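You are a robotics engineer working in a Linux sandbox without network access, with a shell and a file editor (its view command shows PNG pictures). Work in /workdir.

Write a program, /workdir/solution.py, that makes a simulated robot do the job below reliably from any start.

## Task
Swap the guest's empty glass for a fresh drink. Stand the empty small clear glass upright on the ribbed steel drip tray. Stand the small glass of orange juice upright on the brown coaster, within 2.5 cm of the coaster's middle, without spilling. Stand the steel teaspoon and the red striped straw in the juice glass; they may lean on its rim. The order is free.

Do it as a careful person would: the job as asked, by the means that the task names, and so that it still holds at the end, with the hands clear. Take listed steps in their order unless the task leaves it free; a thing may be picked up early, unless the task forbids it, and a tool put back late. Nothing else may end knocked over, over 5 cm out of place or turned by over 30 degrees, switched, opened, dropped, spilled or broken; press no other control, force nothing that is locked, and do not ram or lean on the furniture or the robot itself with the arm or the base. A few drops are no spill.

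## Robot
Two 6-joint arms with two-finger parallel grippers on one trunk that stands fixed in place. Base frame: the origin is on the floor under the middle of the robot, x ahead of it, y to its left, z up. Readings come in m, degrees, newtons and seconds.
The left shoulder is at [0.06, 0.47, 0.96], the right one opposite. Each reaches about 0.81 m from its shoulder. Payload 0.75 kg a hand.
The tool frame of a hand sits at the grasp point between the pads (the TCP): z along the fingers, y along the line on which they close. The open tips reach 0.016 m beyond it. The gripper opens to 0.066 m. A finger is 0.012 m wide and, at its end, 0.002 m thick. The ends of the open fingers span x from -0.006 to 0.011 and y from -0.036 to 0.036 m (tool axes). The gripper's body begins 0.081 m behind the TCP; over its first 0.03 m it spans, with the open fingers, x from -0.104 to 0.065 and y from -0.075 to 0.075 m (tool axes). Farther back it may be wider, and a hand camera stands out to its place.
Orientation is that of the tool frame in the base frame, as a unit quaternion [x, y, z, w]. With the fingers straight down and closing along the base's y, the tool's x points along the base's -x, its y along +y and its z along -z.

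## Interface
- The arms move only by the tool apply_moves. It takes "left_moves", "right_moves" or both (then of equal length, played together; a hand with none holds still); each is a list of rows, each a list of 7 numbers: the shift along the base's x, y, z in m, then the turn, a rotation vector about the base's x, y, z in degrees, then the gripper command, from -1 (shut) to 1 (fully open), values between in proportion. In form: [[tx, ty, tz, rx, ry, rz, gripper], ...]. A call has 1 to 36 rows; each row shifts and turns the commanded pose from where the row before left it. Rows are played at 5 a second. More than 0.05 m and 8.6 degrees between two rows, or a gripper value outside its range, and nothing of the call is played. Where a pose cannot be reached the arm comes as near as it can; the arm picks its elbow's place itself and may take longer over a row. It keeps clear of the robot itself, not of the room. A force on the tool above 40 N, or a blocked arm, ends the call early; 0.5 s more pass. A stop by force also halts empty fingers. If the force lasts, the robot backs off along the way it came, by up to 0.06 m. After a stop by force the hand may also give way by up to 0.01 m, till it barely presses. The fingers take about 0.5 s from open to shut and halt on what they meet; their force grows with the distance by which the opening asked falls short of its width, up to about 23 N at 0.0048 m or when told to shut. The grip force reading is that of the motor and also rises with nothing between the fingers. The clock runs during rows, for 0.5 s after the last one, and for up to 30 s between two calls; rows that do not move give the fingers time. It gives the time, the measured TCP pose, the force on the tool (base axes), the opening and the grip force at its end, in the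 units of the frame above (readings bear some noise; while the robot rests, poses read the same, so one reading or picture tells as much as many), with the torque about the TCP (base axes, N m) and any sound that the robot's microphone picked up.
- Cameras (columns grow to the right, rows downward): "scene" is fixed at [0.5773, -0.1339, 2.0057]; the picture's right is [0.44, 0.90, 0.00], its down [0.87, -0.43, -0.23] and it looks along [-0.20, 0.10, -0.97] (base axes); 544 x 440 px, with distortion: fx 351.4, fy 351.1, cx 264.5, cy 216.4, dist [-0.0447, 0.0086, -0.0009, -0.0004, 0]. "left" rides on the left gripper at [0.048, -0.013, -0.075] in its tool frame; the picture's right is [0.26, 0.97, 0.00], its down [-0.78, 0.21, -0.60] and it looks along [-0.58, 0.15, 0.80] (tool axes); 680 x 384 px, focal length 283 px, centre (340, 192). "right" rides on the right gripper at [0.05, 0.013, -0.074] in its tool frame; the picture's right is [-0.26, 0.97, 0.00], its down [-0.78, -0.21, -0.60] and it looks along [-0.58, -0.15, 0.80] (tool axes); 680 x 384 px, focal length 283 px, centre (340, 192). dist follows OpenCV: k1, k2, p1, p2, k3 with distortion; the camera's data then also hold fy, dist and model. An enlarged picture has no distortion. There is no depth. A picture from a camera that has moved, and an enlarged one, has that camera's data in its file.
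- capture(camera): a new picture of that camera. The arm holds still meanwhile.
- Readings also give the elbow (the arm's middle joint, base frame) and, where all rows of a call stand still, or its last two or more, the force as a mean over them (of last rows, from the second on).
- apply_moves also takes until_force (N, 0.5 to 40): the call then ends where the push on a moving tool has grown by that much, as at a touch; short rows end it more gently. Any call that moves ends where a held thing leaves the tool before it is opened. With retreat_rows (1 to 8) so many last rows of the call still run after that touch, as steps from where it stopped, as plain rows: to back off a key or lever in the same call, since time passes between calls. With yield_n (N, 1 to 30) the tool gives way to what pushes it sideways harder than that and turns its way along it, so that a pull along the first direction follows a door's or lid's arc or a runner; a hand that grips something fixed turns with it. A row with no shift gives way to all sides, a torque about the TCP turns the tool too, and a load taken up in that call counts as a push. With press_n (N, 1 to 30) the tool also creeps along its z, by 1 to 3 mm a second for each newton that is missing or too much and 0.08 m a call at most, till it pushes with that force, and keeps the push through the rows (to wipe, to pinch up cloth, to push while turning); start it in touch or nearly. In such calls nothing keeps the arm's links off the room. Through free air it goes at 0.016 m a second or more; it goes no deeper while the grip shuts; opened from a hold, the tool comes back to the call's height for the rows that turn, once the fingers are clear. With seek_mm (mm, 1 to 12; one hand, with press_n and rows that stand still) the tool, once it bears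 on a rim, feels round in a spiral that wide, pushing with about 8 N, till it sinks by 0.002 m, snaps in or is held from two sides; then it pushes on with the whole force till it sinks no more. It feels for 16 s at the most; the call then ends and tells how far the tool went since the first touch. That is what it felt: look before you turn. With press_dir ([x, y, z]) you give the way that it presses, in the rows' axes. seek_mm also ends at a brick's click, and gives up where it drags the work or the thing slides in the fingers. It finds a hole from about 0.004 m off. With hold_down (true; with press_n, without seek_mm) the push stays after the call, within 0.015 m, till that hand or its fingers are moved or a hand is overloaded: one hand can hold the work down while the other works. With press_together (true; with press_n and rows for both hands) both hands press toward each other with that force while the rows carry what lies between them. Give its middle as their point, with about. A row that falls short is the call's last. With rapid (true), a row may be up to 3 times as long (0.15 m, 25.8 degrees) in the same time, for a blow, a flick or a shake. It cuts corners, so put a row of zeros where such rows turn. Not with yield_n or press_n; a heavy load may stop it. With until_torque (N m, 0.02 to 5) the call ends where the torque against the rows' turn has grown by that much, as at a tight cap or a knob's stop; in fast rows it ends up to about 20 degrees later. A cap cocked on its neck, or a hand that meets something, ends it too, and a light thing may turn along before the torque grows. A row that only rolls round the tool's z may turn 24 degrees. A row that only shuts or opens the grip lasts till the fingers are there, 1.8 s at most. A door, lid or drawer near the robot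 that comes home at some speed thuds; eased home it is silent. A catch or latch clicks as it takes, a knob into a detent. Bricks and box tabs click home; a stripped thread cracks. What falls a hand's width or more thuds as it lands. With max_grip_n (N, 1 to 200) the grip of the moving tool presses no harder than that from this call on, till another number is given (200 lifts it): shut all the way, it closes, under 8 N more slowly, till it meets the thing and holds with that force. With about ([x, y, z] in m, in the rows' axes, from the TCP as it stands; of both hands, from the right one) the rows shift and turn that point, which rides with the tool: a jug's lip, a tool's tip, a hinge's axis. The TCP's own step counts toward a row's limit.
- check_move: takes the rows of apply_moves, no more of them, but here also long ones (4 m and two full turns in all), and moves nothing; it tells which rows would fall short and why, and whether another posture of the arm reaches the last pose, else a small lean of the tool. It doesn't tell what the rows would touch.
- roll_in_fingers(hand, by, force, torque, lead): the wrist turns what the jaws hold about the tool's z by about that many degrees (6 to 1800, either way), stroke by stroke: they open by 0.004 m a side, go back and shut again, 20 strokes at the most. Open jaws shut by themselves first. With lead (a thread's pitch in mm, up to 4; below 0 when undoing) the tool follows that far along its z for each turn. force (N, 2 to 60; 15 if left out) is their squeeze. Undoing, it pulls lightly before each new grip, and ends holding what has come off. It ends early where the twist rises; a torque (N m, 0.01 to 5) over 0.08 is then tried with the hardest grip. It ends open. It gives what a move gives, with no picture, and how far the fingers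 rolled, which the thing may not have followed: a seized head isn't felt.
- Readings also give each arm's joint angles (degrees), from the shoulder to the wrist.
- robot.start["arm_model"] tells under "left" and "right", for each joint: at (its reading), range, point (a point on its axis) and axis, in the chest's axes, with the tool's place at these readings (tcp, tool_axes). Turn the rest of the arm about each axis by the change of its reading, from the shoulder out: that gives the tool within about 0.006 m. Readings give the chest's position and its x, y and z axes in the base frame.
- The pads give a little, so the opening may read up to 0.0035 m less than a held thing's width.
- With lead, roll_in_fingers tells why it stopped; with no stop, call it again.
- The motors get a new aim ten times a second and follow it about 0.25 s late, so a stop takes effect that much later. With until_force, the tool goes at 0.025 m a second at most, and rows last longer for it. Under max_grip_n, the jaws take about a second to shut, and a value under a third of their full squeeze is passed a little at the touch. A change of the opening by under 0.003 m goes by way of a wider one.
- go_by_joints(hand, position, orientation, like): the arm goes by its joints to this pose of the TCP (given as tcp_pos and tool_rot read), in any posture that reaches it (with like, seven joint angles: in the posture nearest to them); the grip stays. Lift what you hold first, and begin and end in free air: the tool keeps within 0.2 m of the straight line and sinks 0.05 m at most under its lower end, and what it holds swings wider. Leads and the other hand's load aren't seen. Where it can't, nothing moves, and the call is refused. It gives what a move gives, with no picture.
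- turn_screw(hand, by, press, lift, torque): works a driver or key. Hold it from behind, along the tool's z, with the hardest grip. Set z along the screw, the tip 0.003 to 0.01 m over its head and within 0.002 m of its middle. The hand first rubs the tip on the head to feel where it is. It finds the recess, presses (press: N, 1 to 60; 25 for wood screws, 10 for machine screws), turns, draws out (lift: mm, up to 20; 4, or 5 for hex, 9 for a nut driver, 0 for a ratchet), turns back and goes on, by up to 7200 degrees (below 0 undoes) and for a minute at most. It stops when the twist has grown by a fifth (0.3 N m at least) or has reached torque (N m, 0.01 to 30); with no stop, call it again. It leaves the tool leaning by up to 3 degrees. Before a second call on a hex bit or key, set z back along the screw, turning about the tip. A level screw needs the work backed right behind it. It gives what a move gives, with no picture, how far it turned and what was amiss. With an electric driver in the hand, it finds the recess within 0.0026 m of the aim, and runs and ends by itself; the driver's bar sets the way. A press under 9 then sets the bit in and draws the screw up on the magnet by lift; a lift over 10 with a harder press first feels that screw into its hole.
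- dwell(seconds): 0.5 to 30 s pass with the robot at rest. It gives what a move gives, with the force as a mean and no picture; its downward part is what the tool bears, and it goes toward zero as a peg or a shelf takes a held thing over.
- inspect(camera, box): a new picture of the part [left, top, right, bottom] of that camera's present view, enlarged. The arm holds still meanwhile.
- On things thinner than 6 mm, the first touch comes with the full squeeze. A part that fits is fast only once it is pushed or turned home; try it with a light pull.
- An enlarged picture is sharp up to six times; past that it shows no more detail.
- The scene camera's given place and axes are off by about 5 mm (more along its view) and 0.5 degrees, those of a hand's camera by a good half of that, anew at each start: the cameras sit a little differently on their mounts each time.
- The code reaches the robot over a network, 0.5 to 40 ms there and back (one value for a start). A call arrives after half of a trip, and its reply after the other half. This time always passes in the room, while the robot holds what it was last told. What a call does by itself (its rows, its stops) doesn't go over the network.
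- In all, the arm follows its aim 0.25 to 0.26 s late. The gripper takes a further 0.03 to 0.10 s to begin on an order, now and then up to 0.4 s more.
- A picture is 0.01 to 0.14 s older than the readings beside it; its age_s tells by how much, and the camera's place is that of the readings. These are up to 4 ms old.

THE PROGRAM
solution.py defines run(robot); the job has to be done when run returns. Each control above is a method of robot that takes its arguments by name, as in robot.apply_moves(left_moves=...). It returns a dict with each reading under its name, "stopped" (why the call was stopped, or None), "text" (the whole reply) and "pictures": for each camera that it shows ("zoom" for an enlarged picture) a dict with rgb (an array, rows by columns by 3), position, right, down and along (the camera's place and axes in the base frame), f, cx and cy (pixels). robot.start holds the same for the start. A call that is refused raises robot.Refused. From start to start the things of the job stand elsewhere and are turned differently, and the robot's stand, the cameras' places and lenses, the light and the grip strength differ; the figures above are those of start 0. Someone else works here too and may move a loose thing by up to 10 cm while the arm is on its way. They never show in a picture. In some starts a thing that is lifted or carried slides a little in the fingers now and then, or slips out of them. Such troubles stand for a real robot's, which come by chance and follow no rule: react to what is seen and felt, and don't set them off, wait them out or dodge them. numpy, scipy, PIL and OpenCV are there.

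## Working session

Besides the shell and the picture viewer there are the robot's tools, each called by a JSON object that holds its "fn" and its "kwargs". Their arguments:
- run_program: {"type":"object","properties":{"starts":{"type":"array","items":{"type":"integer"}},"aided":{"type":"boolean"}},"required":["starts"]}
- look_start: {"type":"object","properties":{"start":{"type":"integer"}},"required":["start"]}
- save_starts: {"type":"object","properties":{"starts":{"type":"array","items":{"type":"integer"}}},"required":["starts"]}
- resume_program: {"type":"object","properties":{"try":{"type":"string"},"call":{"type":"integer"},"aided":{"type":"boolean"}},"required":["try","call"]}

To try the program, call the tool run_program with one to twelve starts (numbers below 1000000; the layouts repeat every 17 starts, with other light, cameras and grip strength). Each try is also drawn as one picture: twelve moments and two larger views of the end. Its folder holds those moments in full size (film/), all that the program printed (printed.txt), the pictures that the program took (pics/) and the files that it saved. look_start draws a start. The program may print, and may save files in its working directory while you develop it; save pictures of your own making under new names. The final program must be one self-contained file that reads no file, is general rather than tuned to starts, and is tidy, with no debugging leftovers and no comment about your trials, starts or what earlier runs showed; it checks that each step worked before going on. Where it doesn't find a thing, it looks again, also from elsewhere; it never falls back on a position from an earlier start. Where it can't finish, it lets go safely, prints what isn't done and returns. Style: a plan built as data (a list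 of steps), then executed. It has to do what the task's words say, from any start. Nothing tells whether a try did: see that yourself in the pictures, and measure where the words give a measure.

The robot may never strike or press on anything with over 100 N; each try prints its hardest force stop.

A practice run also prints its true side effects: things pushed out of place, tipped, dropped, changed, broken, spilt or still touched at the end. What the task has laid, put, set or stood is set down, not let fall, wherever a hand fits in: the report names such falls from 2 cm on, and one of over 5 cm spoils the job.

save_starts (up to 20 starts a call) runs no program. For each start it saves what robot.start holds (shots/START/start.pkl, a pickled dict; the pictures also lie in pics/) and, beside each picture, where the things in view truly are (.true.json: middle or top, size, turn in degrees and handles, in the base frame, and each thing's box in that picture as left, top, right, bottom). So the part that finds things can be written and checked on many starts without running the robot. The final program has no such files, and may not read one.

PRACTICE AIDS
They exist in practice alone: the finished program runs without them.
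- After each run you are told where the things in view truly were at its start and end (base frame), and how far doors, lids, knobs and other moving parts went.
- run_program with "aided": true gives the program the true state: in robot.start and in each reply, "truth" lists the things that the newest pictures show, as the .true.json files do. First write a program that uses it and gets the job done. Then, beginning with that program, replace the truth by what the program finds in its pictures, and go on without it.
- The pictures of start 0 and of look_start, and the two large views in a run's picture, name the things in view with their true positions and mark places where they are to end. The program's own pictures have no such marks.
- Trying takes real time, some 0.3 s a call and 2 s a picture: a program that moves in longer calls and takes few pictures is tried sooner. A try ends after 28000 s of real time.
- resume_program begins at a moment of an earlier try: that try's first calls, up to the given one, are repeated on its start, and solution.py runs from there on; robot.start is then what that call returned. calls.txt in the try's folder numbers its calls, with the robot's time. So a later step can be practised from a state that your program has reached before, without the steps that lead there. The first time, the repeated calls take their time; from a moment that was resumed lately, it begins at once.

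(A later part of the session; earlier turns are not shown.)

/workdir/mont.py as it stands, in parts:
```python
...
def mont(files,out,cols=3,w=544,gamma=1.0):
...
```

```bash
cd /workdir && cat mont.py truths.py dev/ov.py dev/plantest.py && ls runs/006_start17 runs/006_start17/pics | head -80 && cat runs/006_start25/printed.txt | cut -c1-260
```

```text
import sys,cv2,numpy as np
def mont(files,out,cols=3,w=544,gamma=1.0):
    ims=[cv2.imread(f) if isinstance(f,str) else f for f in files]
    h=max(int(i.shape[0]*w/i.shape[1]) for i in ims)
    o=[]
    for i in ims:
        i=cv2.resize(i,(w,int(i.shape[0]*w/i.shape[1])),interpolation=cv2.INTER_AREA if i.shape[1]>w else cv2.INTER_CUBIC)
        c=np.zeros((h,w,3),np.uint8);c[:i.shape[0]]=i;o.append(c)
    while len(o)%cols:o.append(o[0]*0)
    m=np.vstack([np.hstack(o[k:k+cols]) for k in range(0,len(o),cols)])
    if gamma!=1: m=(255*(m/255.)**gamma).astype(np.uint8)
    cv2.imwrite(out,m)
if __name__=='__main__':
    mont(sys.argv[4:],'/tmp/m.png',int(sys.argv[1]),int(sys.argv[2]),float(sys.argv[3]))
import json,pickle,numpy as np
for i in range(17):
    s=pickle.load(open(f'shots/{i}/start.pkl','rb'))
    print('---',i, s['left_tcp_pos'], s['right_tcp_pos'], s['chest position'], s['pictures']['scene']['position'], s['pictures']['scene']['f'], s['arm_model']['left']['point'][1])
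    t=json.load(open(f'shots/{i}/pics/000_scene.true.json'))
    for x in t['things']:
        if 'centre' in x: print('   ',x['name'],x['centre'],x['size'],x['yaw'],x['foot_top_z'],x.get('handles',''))
        else: print('   ',x)
import sys,pickle,cv2,numpy as np
sys.path.insert(0,'/workdir');sys.path.insert(0,'/workdir/dev')
from lib0 import *
from mont import mont
def proj(p,P):
    d=np.atleast_2d(P)-p['position']; z=np.maximum(d@p['along'],1e-3)
    return np.c_[p['cx']+p['f']*(d@p['right'])/z,p['cy']+p['f']*(d@p['down'])/z]
def circ(c,r,z,n=48):
    a=np.linspace(0,2*np.pi,n); return np.c_[c[0]+r*np.cos(a),c[1]+r*np.sin(a),z+0*a]
def curves(T):
    o=[]
    for n,t in T.items():
        c=np.array(t['centre']);a=D(t['yaw']);u=np.array([np.cos(a),np.sin(a),0]);v=np.cross(UP,u)
        if n in('empty','juice'):
            o+=[circ(c,.038,t['foot_top_z'][1]),circ(c,.028,t['foot_top_z'][0])]
        elif n=='coaster': o.append(circ(c,.05,.906))
        elif n=='steel drip tray': o.append(np.array([c+u*i*.08+v*j*.095+UP*.005 for i,j in[(1,1),(1,-1),(-1,-1),(-1,1),(1,1)]]))
        else: o.append(np.array([c-u*t['size'][0]/2,c+u*t['size'][0]/2]))
    return o
def draw(p,cs,col=(0,255,0),im=None):
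    if im is None: im=np.ascontiguousarray((255*(p['rgb'][:,:,::-1]/255.)**.7).astype(np.uint8))
    for c in cs: cv2.polylines(im,[np.clip(proj(p,c)*16,-1e6,1e6).astype(np.int32)],False,col,1,cv2.LINE_AA,4)
    return im
if __name__=='__main__':
    log=pickle.load(open(sys.argv[1],'rb'));T=things(log[0][2]);ims=[]
    for n,k,r in log[1:]:
        for c,p in r.get('pictures',{}).items(): ims.append(draw(p,curves(T)))
    mont([ims[int(i)] for i in sys.argv[2:]],'/tmp/m.png',3,560)
import pickle,json,time,sys
exec(open('/workdir/src/a_base.py').read()); exec(open('/workdir/src/c_plan.py').read())
NM={'steel drip tray':'tray','coaster':'coaster','teaspoon':'spoon','paper straw':'straw'}
def truth_things(lst):
    o={}
    for t in lst:
        if 'centre' in t:
            n=NM.get(t['name']) or ('empty' if 'empty' not in o else 'juice')
            o[n]=Thing(n,at_height(t['centre'],t['foot_top_z'][0]),rad(t['yaw']))
    return o
if __name__=='__main__':
  for i in range(17):
    class Rb: start=pickle.load(open(f'/workdir/shots/{i}/start.pkl','rb'))
    arms=[Arm(Rb,'left'),Arm(Rb,'right')]
    W=truth_things(json.load(open(f'/workdir/shots/{i}/pics/000_scene.true.json'))['things'])
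    obs=lambda *ex: np.vstack([t.points() for n,t in W.items() if n not in ex])
    s=f'{i}: ';t0=time.time()
    for n,g in(('empty',at_height(W['tray'].pos,.911)),('juice',at_height(W['coaster'].pos,.906))):
        m=plan_glass_move(arms,W[n].pos,g,obs(n))
        s+=f'{n} '+(f'{m.arm.side[0]} c{m.cost:.1f} s{m.side} t{np.degrees(m.tilt):.0f} | ' if m else 'NONE | ')
        W[n].pos=g
    for n in('spoon','straw'):
        c,g=plan_rod(arms,W[n],W['juice'],obs(n),None)
        s+=f'{n} '
        if g:
            c2,p=plan_insertion(g.arm,g.pose(W[n]).to_tool(g.ends(W[n])),W['juice'],obs(n),None)
            s+=f'{g.arm.side[0]} c{c:.1f}/{c2:.1f} f{int(g.flip)} p{np.degrees(g.pitch):.0f} r{np.degrees(g.roll):.0f} tilt{np.degrees(np.arccos(-p[0].rot[2,2])):.0f} | '
        else: s+=f'NONE({len(rod_grips(arms,W[n],obs(n),[.07,.1]))}) | '
    print(s,f'{time.time()-t0:.1f}s')
runs/006_start17:
calls.txt
film
film.png
log.pkl
pics
printed.txt
solution.py

runs/006_start17/pics:
000_left.json
000_left.png
000_right.json
000_right.png
000_scene.json
000_scene.png
004_scene.json
004_scene.png
005_zoom.json
005_zoom.png
006_zoom.json
006_zoom.png
007_zoom.json
007_zoom.png
008_zoom.json
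008_zoom.png
009_zoom.json
009_zoom.png
010_zoom.json
010_zoom.png
013_left.json
013_left.png
014_zoom.json
014_zoom.png
032_zoom.json
032_zoom.png
033_scene.json
033_scene.png
036_left.json
036_left.png
037_zoom.json
037_zoom.png
056_zoom.json
056_zoom.png
057_scene.json
057_scene.png
060_right.json
060_right.png
061_zoom.json
061_zoom.png
080_zoom.json
080_zoom.png
081_zoom.json
081_zoom.png
084_left.json
084_left.png
085_zoom.json
085_zoom.png
098_zoom.json
098_zoom.png
106_zoom.json
106_zoom.png
107_scene.json
107_scene.png
109_right.json
109_right.png
110_zoom.json
110_zoom.png
123_zoom.json
123_zoom.png
130_zoom.json
130_zoom.png
[9 9s] glass empty left side 1 tilt 20
[15 19s] before shut tcp [0.432, 0.026, 0.983] miss [-1, 1, 1] w 46.0 | true [0.41, -0.003, 0.949] yaw -90.0 tilt 0 z [0.906, 0.991]
[16 20s] shut tcp [0.432, 0.025, 0.984] miss [-1, 0, 1] w 3.0 | true [0.414, 0.0, 0.95] yaw -86.0 tilt 4 z [0.904, 0.997]
[17 22s] lifted tcp [0.436, 0.033, 0.998] miss [2, 0, -9] w 3.0 | true [0.418, 0.008, 0.963] yaw -85.0 tilt 4 z [0.917, 1.01]
[18 27s] carried tcp [0.479, 0.35, 1.015] miss [-1, -1, 9] w 3.0 | true [0.465, 0.315, 0.981] yaw -73.0 tilt 6 z [0.933, 1.029]
[23 30s] down True tcp [0.482, 0.35, 0.99] miss [2, -1, 6] w 2.9 | true [0.469, 0.315, 0.955] yaw -73.0 tilt 4 z [0.909, 1.002]
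[24 33s] open tcp [0.483, 0.349, 0.991] miss [3, -1, 7] w 39.8 | true [0.469, 0.312, 0.954] yaw -73.0 tilt 0 z [0.911, 0.996]
[28 38s] after | true [0.469, 0.312, 0.954] yaw -73.0 tilt 0 z [0.911, 0.996]
[28 38s] glass juice right side 1 tilt 20
[33 45s] before shut tcp [0.368, -0.2, 0.976] miss [-1, 0, -1] w 46.2 | true [0.387, -0.23, 0.943] yaw 146.0 tilt 0 z [0.9, 0.985]
[34 46s] shut tcp [0.368, -0.2, 0.975] miss [0, 0, -2] w 4.0 | true [0.386, -0.233, 0.943] yaw 141.0 tilt 1 z [0.9, 0.986]
[35 48s] lifted tcp [0.368, -0.192, 1.002] miss [0, 1, -5] w 4.1 | true [0.385, -0.225, 0.968] yaw 140.0 tilt 3 z [0.923, 1.014]
[36 53s] carried tcp [0.377, 0.009, 1.0] miss [1, -1, -7] w 4.1 | true [0.409, -0.007, 0.968] yaw 177.0 tilt 4 z [0.922, 1.015]
[44 59s] down True tcp [0.374, 0.012, 0.979] miss [-2, 1, 4] w 4.5 | true [0.407, -0.004, 0.949] yaw 177.0 tilt 2 z [0.905, 0.993]
[45 60s] open tcp [0.375, 0.011, 0.979] miss [-2, 1, 4] w 40.0 | true [0.407, -0.003, 0.949] yaw 178.0 tilt 0 z [0.906, 0.991]
[49 68s] after | true [0.407, -0.003, 0.949] yaw 178.0 tilt 0 z [0.906, 0.991]
[49 68s] rod spoon right flip False pitch 0 roll -14
[59 82s] touched True nominal z 0.9165 tcp [0.605, -0.228, 0.919] miss [-1, 1, 4] w 29.8 | true [0.573, -0.197, 0.907] yaw 140.0 tilt 0 z [0.9, 0.914]
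[60 83s] shut tcp [0.605, -0.229, 0.917] miss [-1, 0, 2] w 0.2 | true [0.573, -0.196, 0.907] yaw 142.0 tilt 2 z [0.9, 0.915]
[61 85s] lifted tcp [0.607, -0.229, 0.96] miss [1, 0, 14] w 0.2 | true [0.572, -0.197, 0.907] yaw 142.0 tilt 13 z [0.897, 0.918] | mine [0.575, -0.198, 0.949] yaw 140 el 1 footz 0.948
[61 85s] TROUBLE the fingers missed the spoon | true [0.572, -0.197, 0.907] yaw 142.0 tilt 13 z [0.897, 0.918]
[64 93s] after | true [0.572, -0.197, 0.907] yaw 142.0 tilt 13 z [0.897, 0.918]
[65 93s] rod spoon right flip False pitch 0 roll -14
[74 106s] touched True nominal z 0.9165 tcp [0.606, -0.227, 0.919] miss [0, 1, 8] w 30.8 | true [0.572, -0.197, 0.907] yaw 142.0 tilt 13 z [0.897, 0.918]
[75 107s] shut tcp [0.606, -0.228, 0.916] miss [0, 0, 6] w 0.0 | true [0.573, -0.194, 0.907] yaw 142.0 tilt 3 z [0.899, 0.915]
[76 108s] lifted tcp [0.608, -0.228, 0.953] miss [1, 0, 7] w 0.0 | true [0.573, -0.195, 0.907] yaw 141.0 tilt 13 z [0.897, 0.918] | mine [0.574, -0.197, 0.939] yaw 142 el 1 footz 0.939
[76 108s] TROUBLE the fingers missed the spoon | true [0.573, -0.195, 0.907] yaw 141.0 tilt 13 z [0.897, 0.918]
[80 117s] after | true [0.573, -0.195, 0.907] yaw 141.0 tilt 13 z [0.897, 0.918]
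[81 117s] rod spoon right flip False pitch 0 roll -14
[90 130s] touched True nominal z 0.9165 tcp [0.606, -0.226, 0.919] miss [0, 0, 8] w 30.3 | true [0.573, -0.195, 0.907] yaw 141.0 tilt 13 z [0.897, 0.918]
[91 131s] shut tcp [0.606, -0.227, 0.919] miss [0, 0, 8] w 2.5 | true [0.575, -0.192, 0.909] yaw 142.0 tilt 46 z [0.892, 0.925]
[92 133s] lifted tcp [0.607, -0.228, 0.956] miss [0, -1, 9] w 1.6 | true [0.575, -0.194, 0.944] yaw 144.0 tilt 75 z [0.925, 0.963] | mine [0.573, -0.196, 0.942] yaw 141 el 0 footz 0.941
[93 139s] TROUBLE the right arm stopped: stopped in row 31 (right hand): the held thing left the tool; the commanded pose is now the measured one | true [0.39, -0.124, 0.907] yaw 5.0 tilt 5 z [0.899, 0.915]
[97 145s] after | true [0.39, -0.124, 0.907] yaw 5.0 tilt 5 z [0.899, 0.915]
[98 145s] rod spoon right flip False pitch 10 roll 0
[106 155s] touched True nominal z 0.9168 tcp [0.342, -0.128, 0.917] miss [0, 0, 6] w 31.0 | true [0.39, -0.124, 0.907] yaw 5.0 tilt 5 z [0.899, 0.915]
[107 156s] shut tcp [0.344, -0.13, 0.917] miss [2, -2, 6] w 7.9 | true [0.394, -0.13, 0.908] yaw 1.0 tilt 21 z [0.896, 0.919]
[108 158s] lifted tcp [0.344, -0.129, 0.942] miss [2, 0, -5] w 1.8 | true [0.393, -0.128, 0.936] yaw -1.0 tilt 86 z [0.914, 0.958] | mine [0.39, -0.125, 0.93] yaw 5 el 1 footz 0.929
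[112 170s] entry tcp [0.447, 0.012, 1.121] miss [0, 1, -1] w 1.8 | true [0.431, -0.002, 1.073] yaw -168.0 tilt 95 z [1.008, 1.137] | mine [0.437, 0.008, 1.075] yaw -159 el 62 footz 1.013
[115 174s] final tcp [0.432, 0.005, 1.033] miss [-2, -1, 5] w 1.8 | true [0.418, -0.009, 0.984] yaw -170.0 tilt 96 z [0.92, 1.049] | mine [0.422, 0.002, 0.987] yaw -161 el 63 footz 0.924
[116 175s] released tcp [0.432, 0.005, 1.032] miss [-2, -1, 5] w 24.0 | true [0.415, -0.003, 0.972] yaw -164.0 tilt 80 z [0.906, 1.038]
[119 185s] parked tcp [0.268, -0.646, 1.135] miss [1, -3, 15] w 24.0 | true [0.415, -0.002, 0.972] yaw -163.0 tilt 80 z [0.906, 1.038]
[121 185s] after | true [0.415, -0.002, 0.972] yaw -163.0 tilt 80 z [0.906, 1.038]
[121 185s] rod straw right flip False pitch 10 roll 0
[129 194s] touched True nominal z 0.9168 tcp [0.508, -0.398, 0.918] miss [0, 0, 7] w 30.3 | true [0.569, -0.413, 0.903] yaw -14.0 tilt 0 z [0.9, 0.906]
[130 195s] shut tcp [0.508, -0.404, 0.918] miss [1, -6, 7] w 4.6 | true [0.568, -0.424, 0.906] yaw -17.0 tilt 25 z [0.901, 0.911]
[131 196s] lifted tcp [0.507, -0.4, 0.942] miss [0, -3, -5] w 4.6 | true [0.567, -0.42, 0.929] yaw -18.0 tilt 25 z [0.923, 0.934] | mine [0.566, -0.416, 0.927] yaw -15 el 1 footz 0.926
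[135 205s] entry tcp [0.384, 0.053, 1.159] miss [1, 1, -2] w 4.6 | true [0.39, 0.03, 1.1] yaw -89.0 tilt 64 z [1.01, 1.189] | mine [0.392, 0.038, 1.098] yaw -81 el 63 footz 1.011
[138 209s] final tcp [0.384, 0.036, 1.073] miss [-2, -3, 6] w 4.6 | true [0.391, 0.014, 1.014] yaw -88.0 tilt 64 z [0.924, 1.104] | mine [0.392, 0.022, 1.013] yaw -79 el 63 footz 0.925
[139 210s] released tcp [0.384, 0.036, 1.072] miss [-1, -3, 5] w 23.6 | true [0.39, 0.014, 1.005] yaw -85.0 tilt 63 z [0.916, 1.093]
[141 217s] parked tcp [0.266, -0.647, 1.135] miss [0, -3, 15] w 23.6 | true [0.39, 0.014, 1.005] yaw -85.0 tilt 63 z [0.916, 1.093]
[142 217s] after | true [0.39, 0.014, 1.005] yaw -85.0 tilt 63 z [0.916, 1.093]
```

```bash
cd /workdir && cat > dev/data.py <<'EOF'
import pickle,sys,glob,cv2,numpy as np
sys.path.insert(0,'/workdir')
from mont import mont
NM={'steel drip tray':'tray','coaster':'coaster','teaspoon':'spoon','paper straw':'straw'}
def truth(r):
    o={}; gl=[]
    for t in r.get('truth',[]):
        if 'centre' in t:
            if t['name']=='small glass': gl.append(t)
            elif t['name'] in NM: o[NM[t['name']]]=t
    if len(gl)==2: o['empty'],o['juice']=gl
    return o
def load(path):
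    log=pickle.load(open(path+'/log.pkl','rb'))
    for n,k,r in log:
        for p in r.get('pictures',{}).values():
            if p.get('rgb') is None: p['rgb']=cv2.imdecode(p['png'],1)
    return log
def bgr(p,g=1): return np.ascontiguousarray((255*(p['rgb'][:,:,::-1]/255.)**g).astype(np.uint8))
EOF
python3 - <<'EOF'
import sys; sys.path.insert(0,'dev')
from data import *
ims=[]
for s in (17,19,20,22,23,25):
    log=load(f'runs/006_start{s}')
    hz=[(i,r) for i,(n,k,r) in enumerate(log) if n=='inspect' and k['camera']!='scene']
    i,r=hz[2]
    print(s,i,truth(r).keys(), truth(r).get('spoon'))
    ims.append(bgr(r['pictures']['zoom'],.7))
mont(ims,'/tmp/m.png',2,680)
EOF
```

```text
17 51 dict_keys(['tray', 'coaster', 'spoon', 'straw', 'empty', 'juice']) {'name': 'teaspoon', 'centre': [0.51, -0.19, 0.907], 'size': [0.14, 0.029, 0.014], 'yaw': -96.0, 'tilt': 0, 'foot_top_z': [0.9, 0.914], 'handles': [[0.512, -0.171, 0.907]]}
19 50 dict_keys(['tray', 'coaster', 'spoon', 'straw', 'empty', 'juice']) {'name': 'teaspoon', 'centre': [0.5, -0.014, 0.907], 'size': [0.14, 0.029, 0.014], 'yaw': 0.0, 'tilt': 0, 'foot_top_z': [0.9, 0.914], 'handles': [[0.481, -0.014, 0.907]]}
20 52 dict_keys(['tray', 'coaster', 'spoon', 'straw', 'empty', 'juice']) {'name': 'teaspoon', 'centre': [0.472, -0.003, 0.907], 'size': [0.14, 0.029, 0.014], 'yaw': 37.0, 'tilt': 0, 'foot_top_z': [0.9, 0.914], 'handles': [[0.457, -0.015, 0.907]]}
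22 55 dict_keys(['tray', 'coaster', 'spoon', 'straw', 'empty', 'juice']) {'name': 'teaspoon', 'centre': [0.541, -0.301, 0.907], 'size': [0.14, 0.029, 0.014], 'yaw': 173.0, 'tilt': 0, 'foot_top_z': [0.9, 0.914], 'handles': [[0.56, -0.303, 0.907]]}
23 53 dict_keys(['tray', 'coaster', 'spoon', 'straw', 'empty', 'juice']) {'name': 'teaspoon', 'centre': [0.517, -0.194, 0.907], 'size': [0.14, 0.029, 0.014], 'yaw': 34.0, 'tilt': 0, 'foot_top_z': [0.9, 0.914], 'handles': [[0.501, -0.205, 0.907]]}
25 52 dict_keys(['tray', 'coaster', 'spoon', 'straw', 'empty', 'juice']) {'name': 'teaspoon', 'centre': [0.573, -0.197, 0.907], 'size': [0.14, 0.029, 0.014], 'yaw': 140.0, 'tilt': 0, 'foot_top_z': [0.9, 0.914], 'handles': [[0.588, -0.209, 0.907]]}
```

View /tmp/m.png

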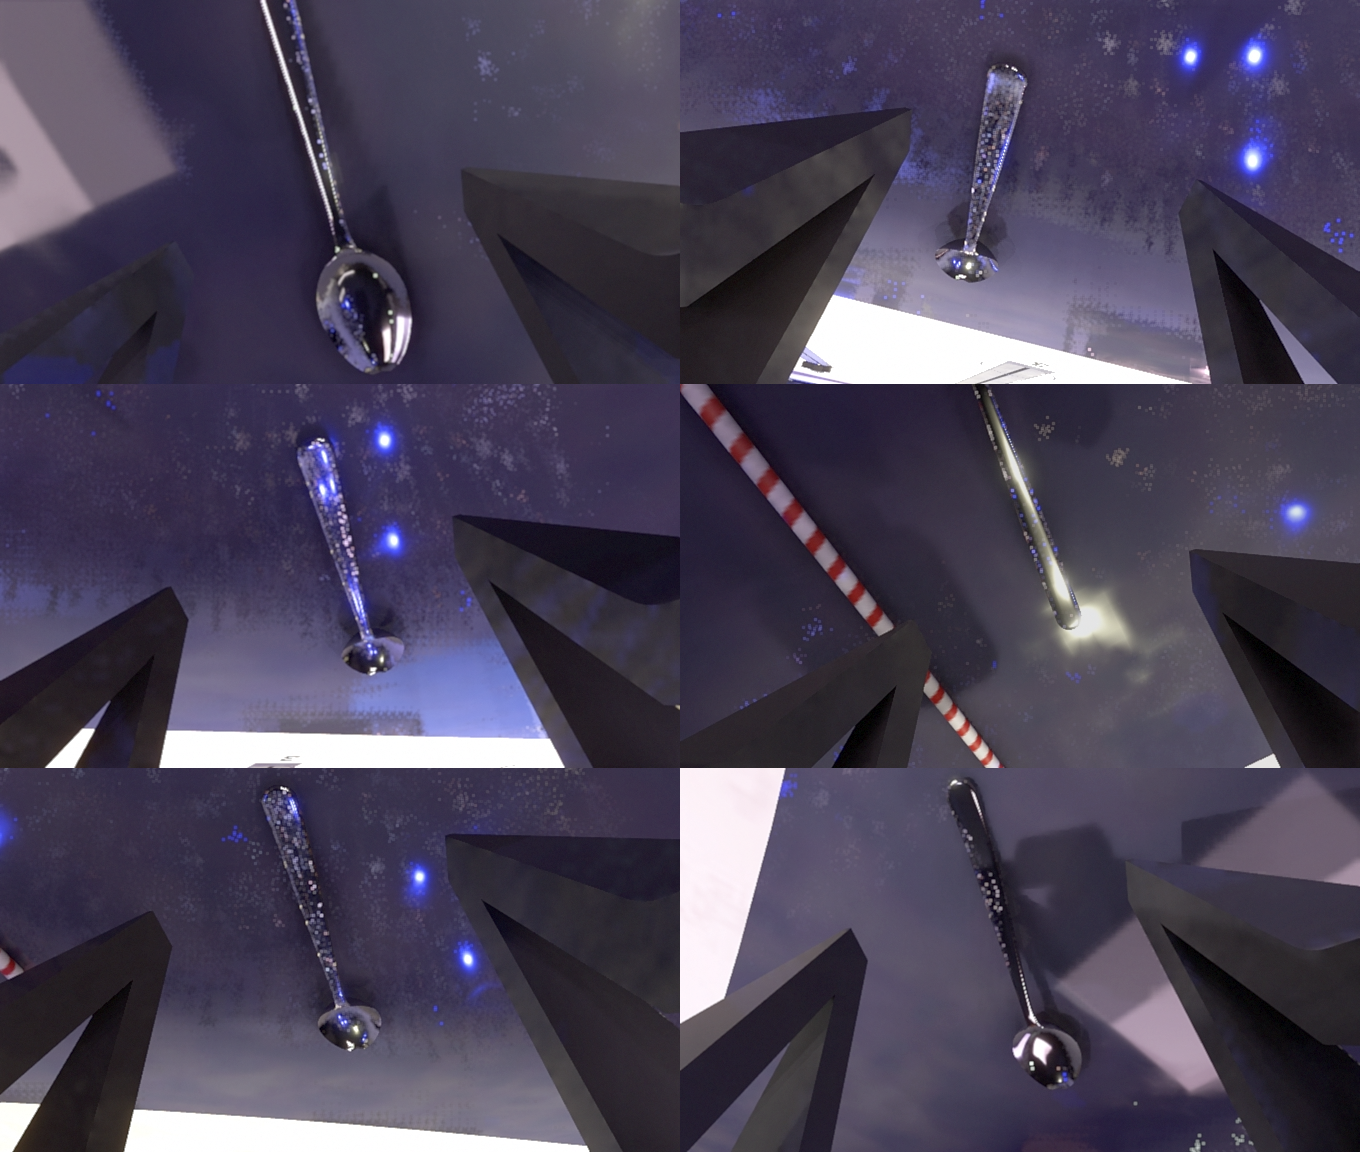

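```bash
cd /workdir && python3 - <<'EOF'
import sys; sys.path.insert(0,'dev')
from data import *
ims=[]
for s in (17,20,22):
    log=load(f'runs/006_start{s}')
    ps=[p for n,k,r in log[1:] for p in r.get('pictures',{}).values()]
    ims+=[bgr(p,.7) for p in ps[:6]]
    print([round(p['f']) for p in ps[:7]])
mont(ims[:12],'/tmp/m.png',3,544)
EOF
```

```text
[466, 1385, 1362, 1319, 1263, 2589, 2478]
[442, 1030, 1121, 1217, 1308, 2278, 2426]
[427, 1049, 1081, 1104, 1112, 2040, 2070]
```

View /tmp/m.png

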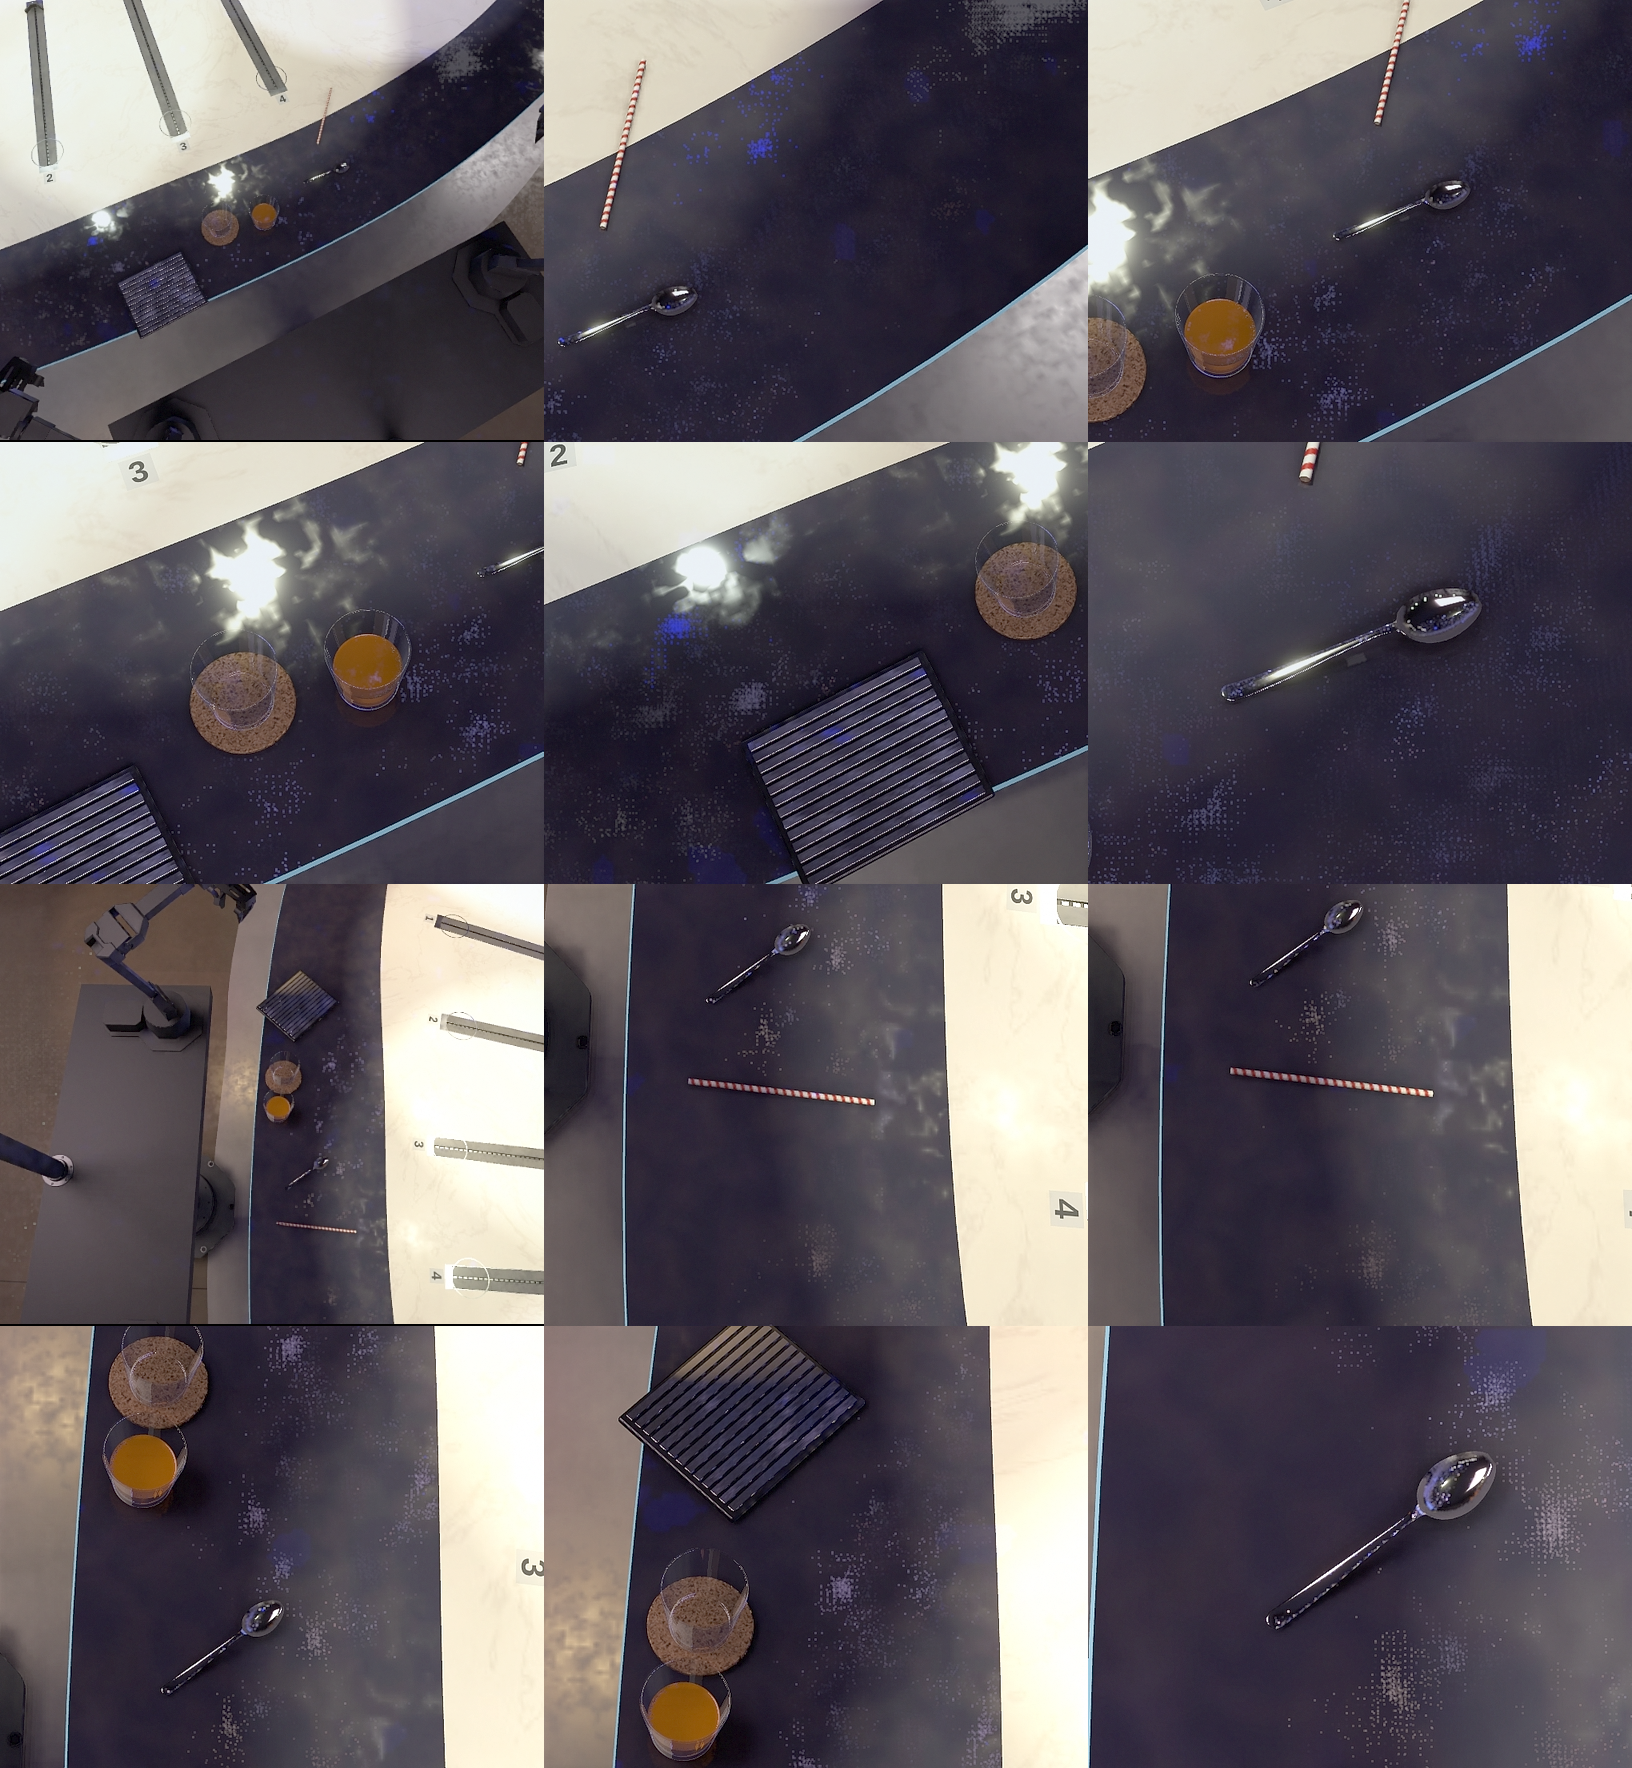

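```bash
cd /workdir && python3 - <<'EOF'
import sys; sys.path.insert(0,'dev')
from data import *
ims=[]
for s in (17,19,20,22,24,26):
    log=load(f'runs/006_start{s}')
    hz=[(i,r['pictures'][k['camera']]) for i,(n,k,r) in enumerate(log) if n=='capture' and k['camera']!='scene']
    ims+=[bgr(p,.7) for i,p in hz[:2]]
mont(ims[:12],'/tmp/m.png',3,600)
EOF
```

```text
(no output)
```

View /tmp/m.png

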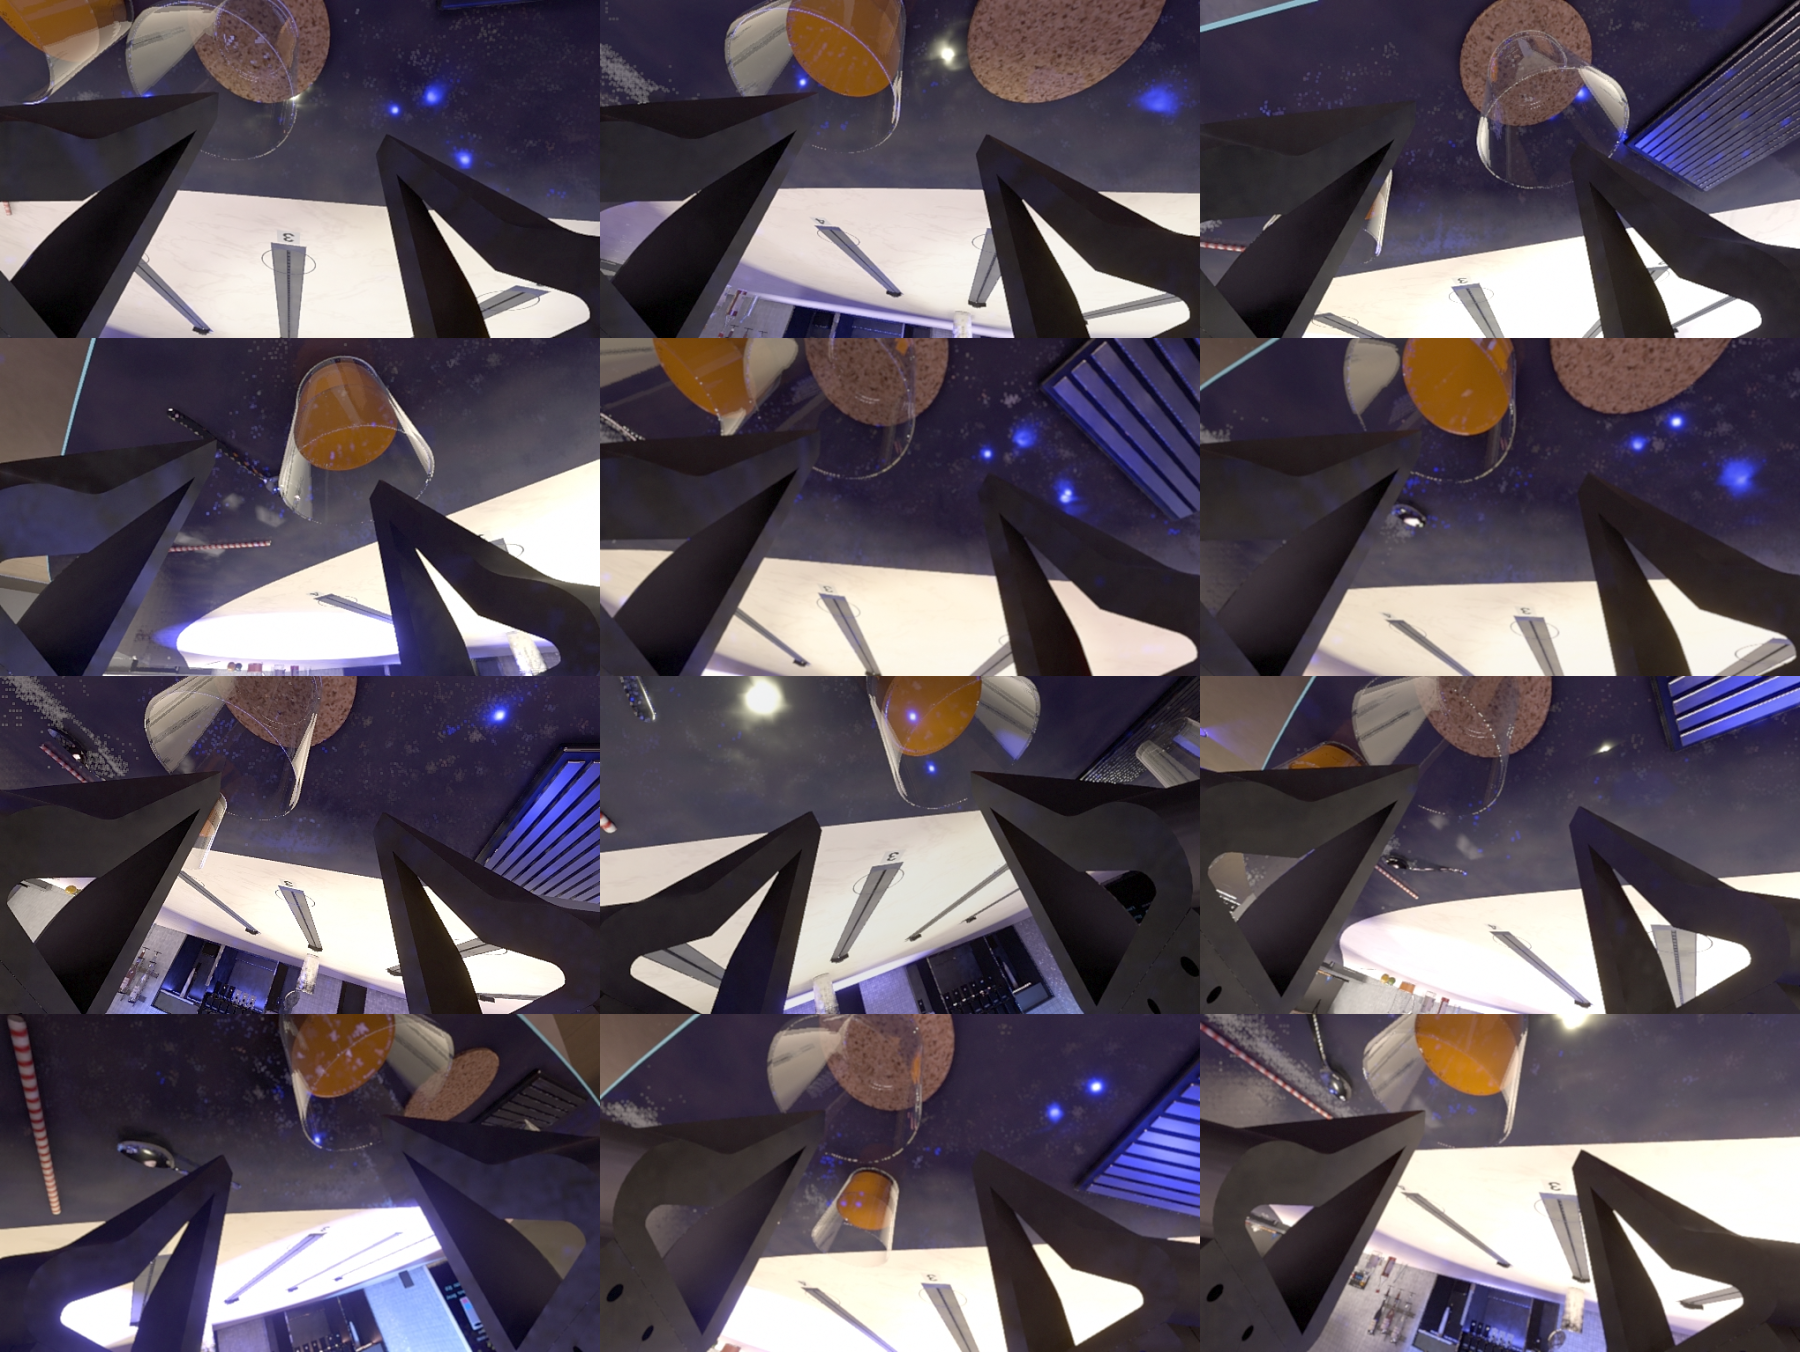

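```bash
cd /workdir && cat > /tmp/t1.py <<'EOF'
import sys; sys.path.insert(0,'dev')
from data import *
def ortho(p,c,yaw,z,hx,hy,res):
    u=np.array([np.cos(yaw),np.sin(yaw),0]);v=np.array([-u[1],u[0],0])
    X,Y=np.meshgrid(np.arange(-hx,hx,res),np.arange(-hy,hy,res))
    P=np.array([c[0],c[1],z])+X[...,None]*u+Y[...,None]*v
    d=P-p['position'];zz=d@p['along']
    return cv2.remap(bgr(p,.6),(p['cx']+p['f']*(d@p['right'])/zz).astype('f4'),(p['cy']+p['f']*(d@p['down'])/zz).astype('f4'),cv2.INTER_CUBIC)
ims=[]
for s in range(17,29):
    log=load(f'runs/006_start{s}')
    ps=[(r,p) for n,k,r in log[1:] for p in r.get('pictures',{}).values()]
    r,p=ps[5]; t=truth(r)['spoon']
    im=ortho(p,t['centre'],np.radians(t['yaw']),.907,.1,.035,.00025)
    for x in range(0,800,40): im[-8:,x]=(0,255,0)
    for y in range(20,280,40): im[y,:8]=(0,255,0)
    ims.append(im)
mont(ims,'/tmp/m.png',2,800)
EOF
python3 /tmp/t1.py
```

```text
(no output)
```

View /tmp/m.png

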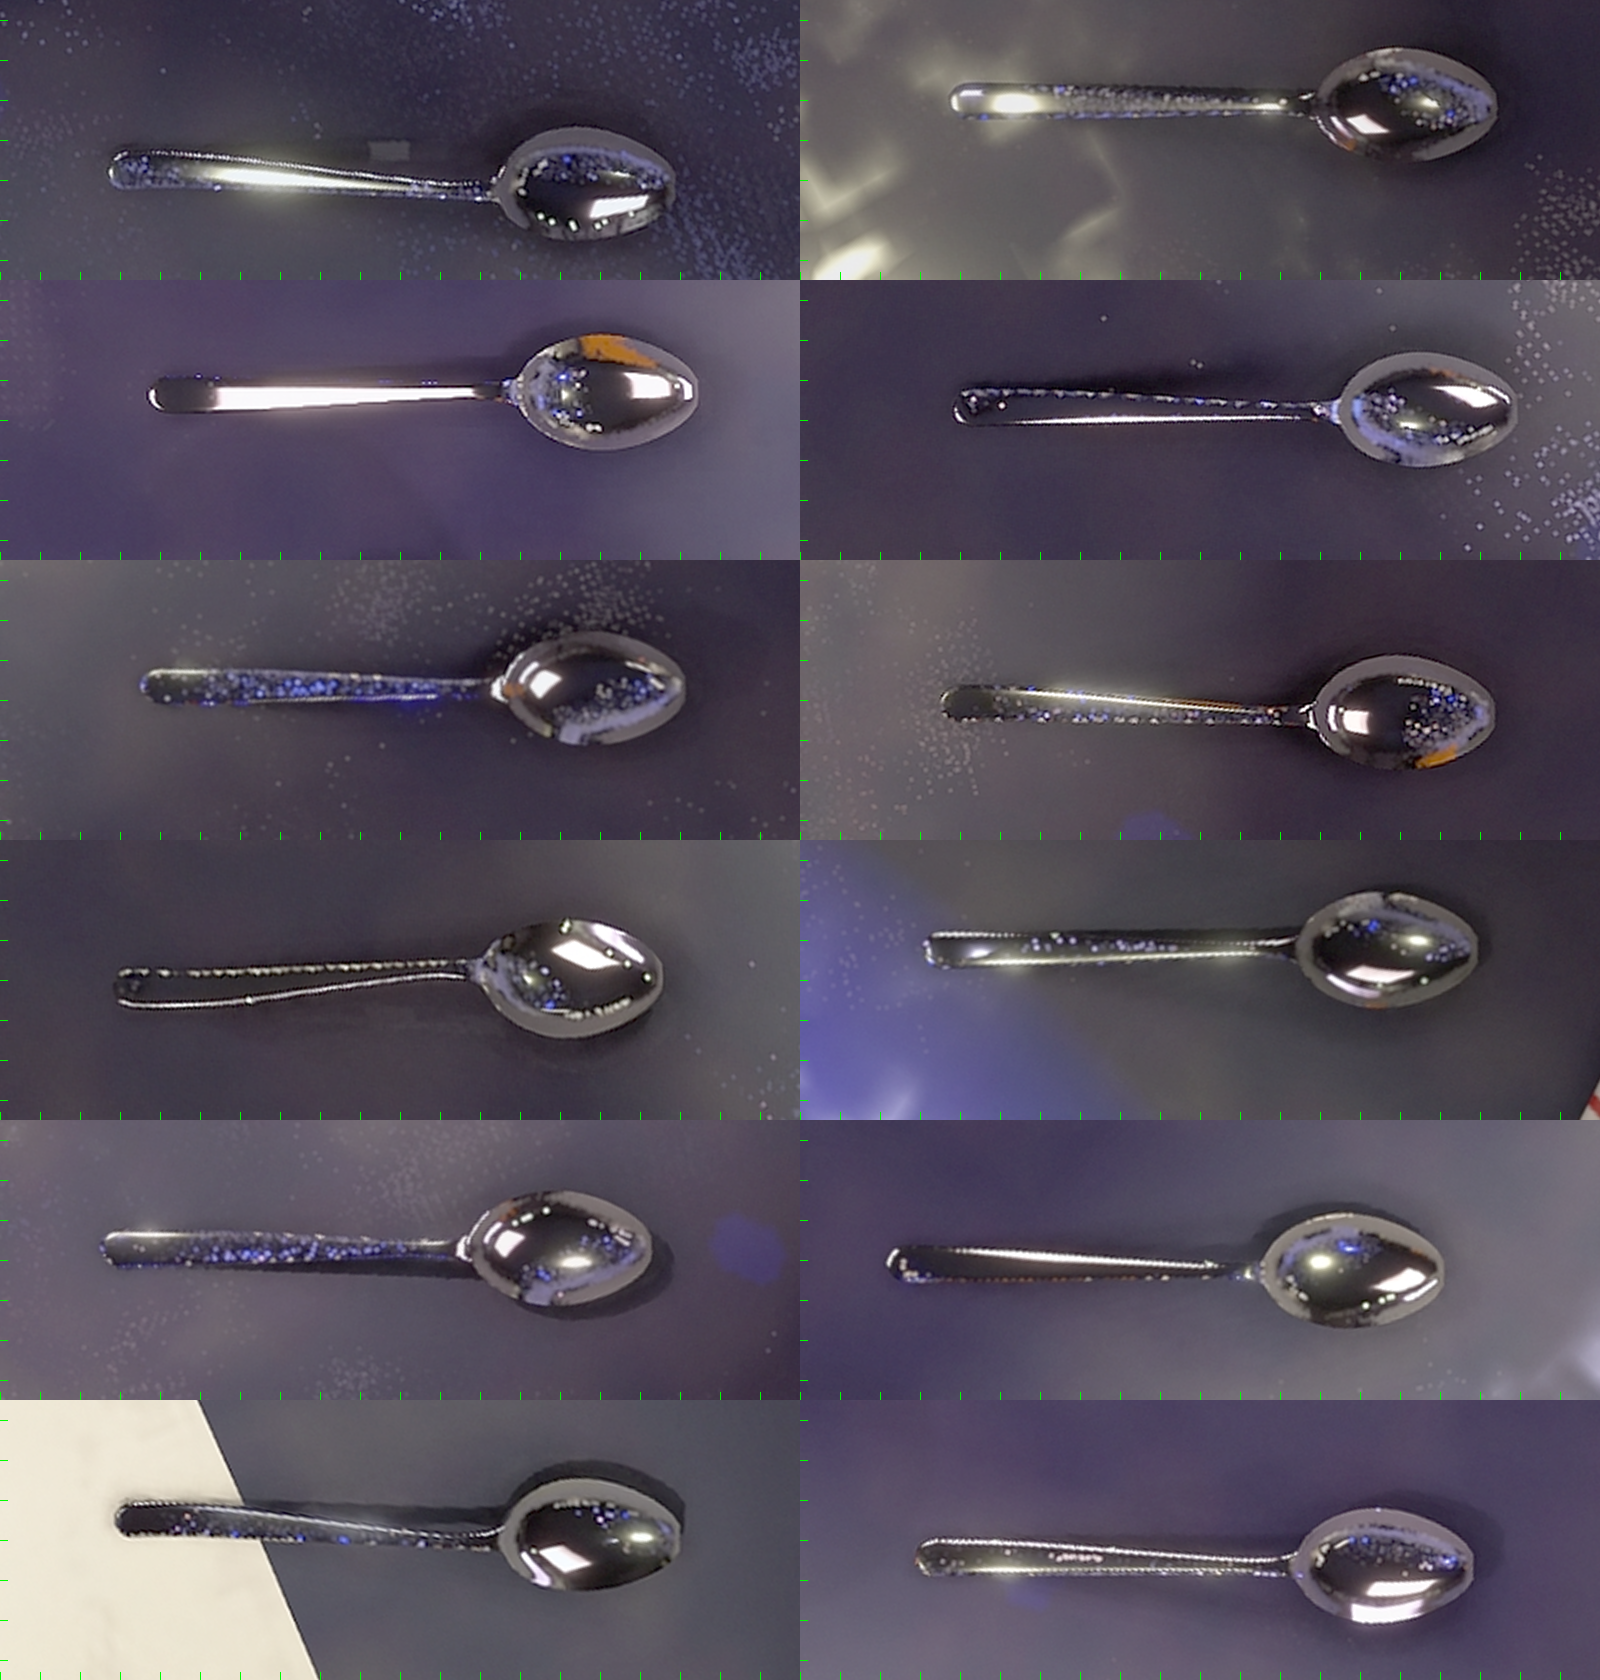

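```bash
cd /workdir && cat > /tmp/t2.py <<'EOF'
import sys; sys.path.insert(0,'dev')
from data import *
def ortho(p,c,z,h,res):
    X,Y=np.meshgrid(np.arange(-h,h,res),np.arange(-h,h,res),indexing='ij')
    P=np.stack([c[0]-X,c[1]-Y,z+0*X],-1)
    d=P-p['position'];zz=d@p['along']
    return cv2.remap(bgr(p,1),(p['cx']+p['f']*(d@p['right'])/zz).astype('f4'),(p['cy']+p['f']*(d@p['down'])/zz).astype('f4'),cv2.INTER_LINEAR)
ims=[]
for s in range(17,29):
    log=load(f'runs/006_start{s}')
    ps=[(r,p) for n,k,r in log[1:] for p in r.get('pictures',{}).values()]
    T=truth(log[0][2]); out=f'{s} '
    for n,z,h in (('juice',.945,.06),('coaster',.906,.08),('straw',.903,.11),('tray',.91,.14)):
        c=T[n]['centre']
        cand=[ortho(p,c,z,h,h/110) for r,p in ps[1:5]]
        im=max(cand,key=lambda i:(i.sum(2)>0).sum())
        ims.append(im)
        if n in('juice','coaster'):
            px=im[90:130,90:130].reshape(-1,3)[:,::-1]; out+=f'{n} {np.median(px,0)} '
        if n=='straw':
            px=im.reshape(-1,3)[:,::-1].astype(float); k=np.argsort(px[:,1]-px[:,0])[:200]; out+=f'straw {np.median(px[k],0)}'
    print(out, np.round(np.array(T['empty']['centre'])-T['coaster']['centre'],3))
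mont(ims,'/tmp/m.png',8,220)
EOF
python3 /tmp/t2.py
```

```text
17 juice [92. 48. 10.] coaster [57. 40. 41.] straw [145.  63.  52.] [0.    0.    0.046]
18 juice [94. 44.  1.] coaster [52. 33. 30.] straw [81. 31. 33.] [0.    0.    0.046]
19 juice [164.  83.   9.] coaster [110.  71.  66.] straw [169.  65.  66.] [0.    0.    0.046]
20 juice [106.  53.   2.] coaster [75. 50. 42.] straw [138.   62.5  54. ] [0.    0.    0.046]
21 juice [120.  60.   4.] coaster [86. 56. 41.] straw [94. 35. 41.] [0.    0.    0.046]
22 juice [164.  85.   0.] coaster [74. 45. 32.] straw [169.5  68.   51.5] [0.    0.    0.046]
23 juice [121.  62.   2.] coaster [79. 54. 37.] straw [109.  42.  38.] [0.    0.    0.046]
24 juice [82. 40.  1.] coaster [43. 29. 25.] straw [144.   65.5  53. ] [0.    0.    0.046]
25 juice [108.  52.   3.] coaster [75. 46. 38.] straw [139.5  61.   55. ] [0.    0.    0.046]
26 juice [156.  85.   3.] coaster [59. 39. 41.] straw [183.5  84.   86. ] [0.    0.    0.046]
27 juice [111.5  57.    3. ] coaster [125.  93.  60.] straw [157.  61.  54.] [0.    0.    0.046]
28 juice [235. 139.  11.] coaster [112.  72.  65.] straw [145.   56.5  65. ] [0.    0.    0.046]
```

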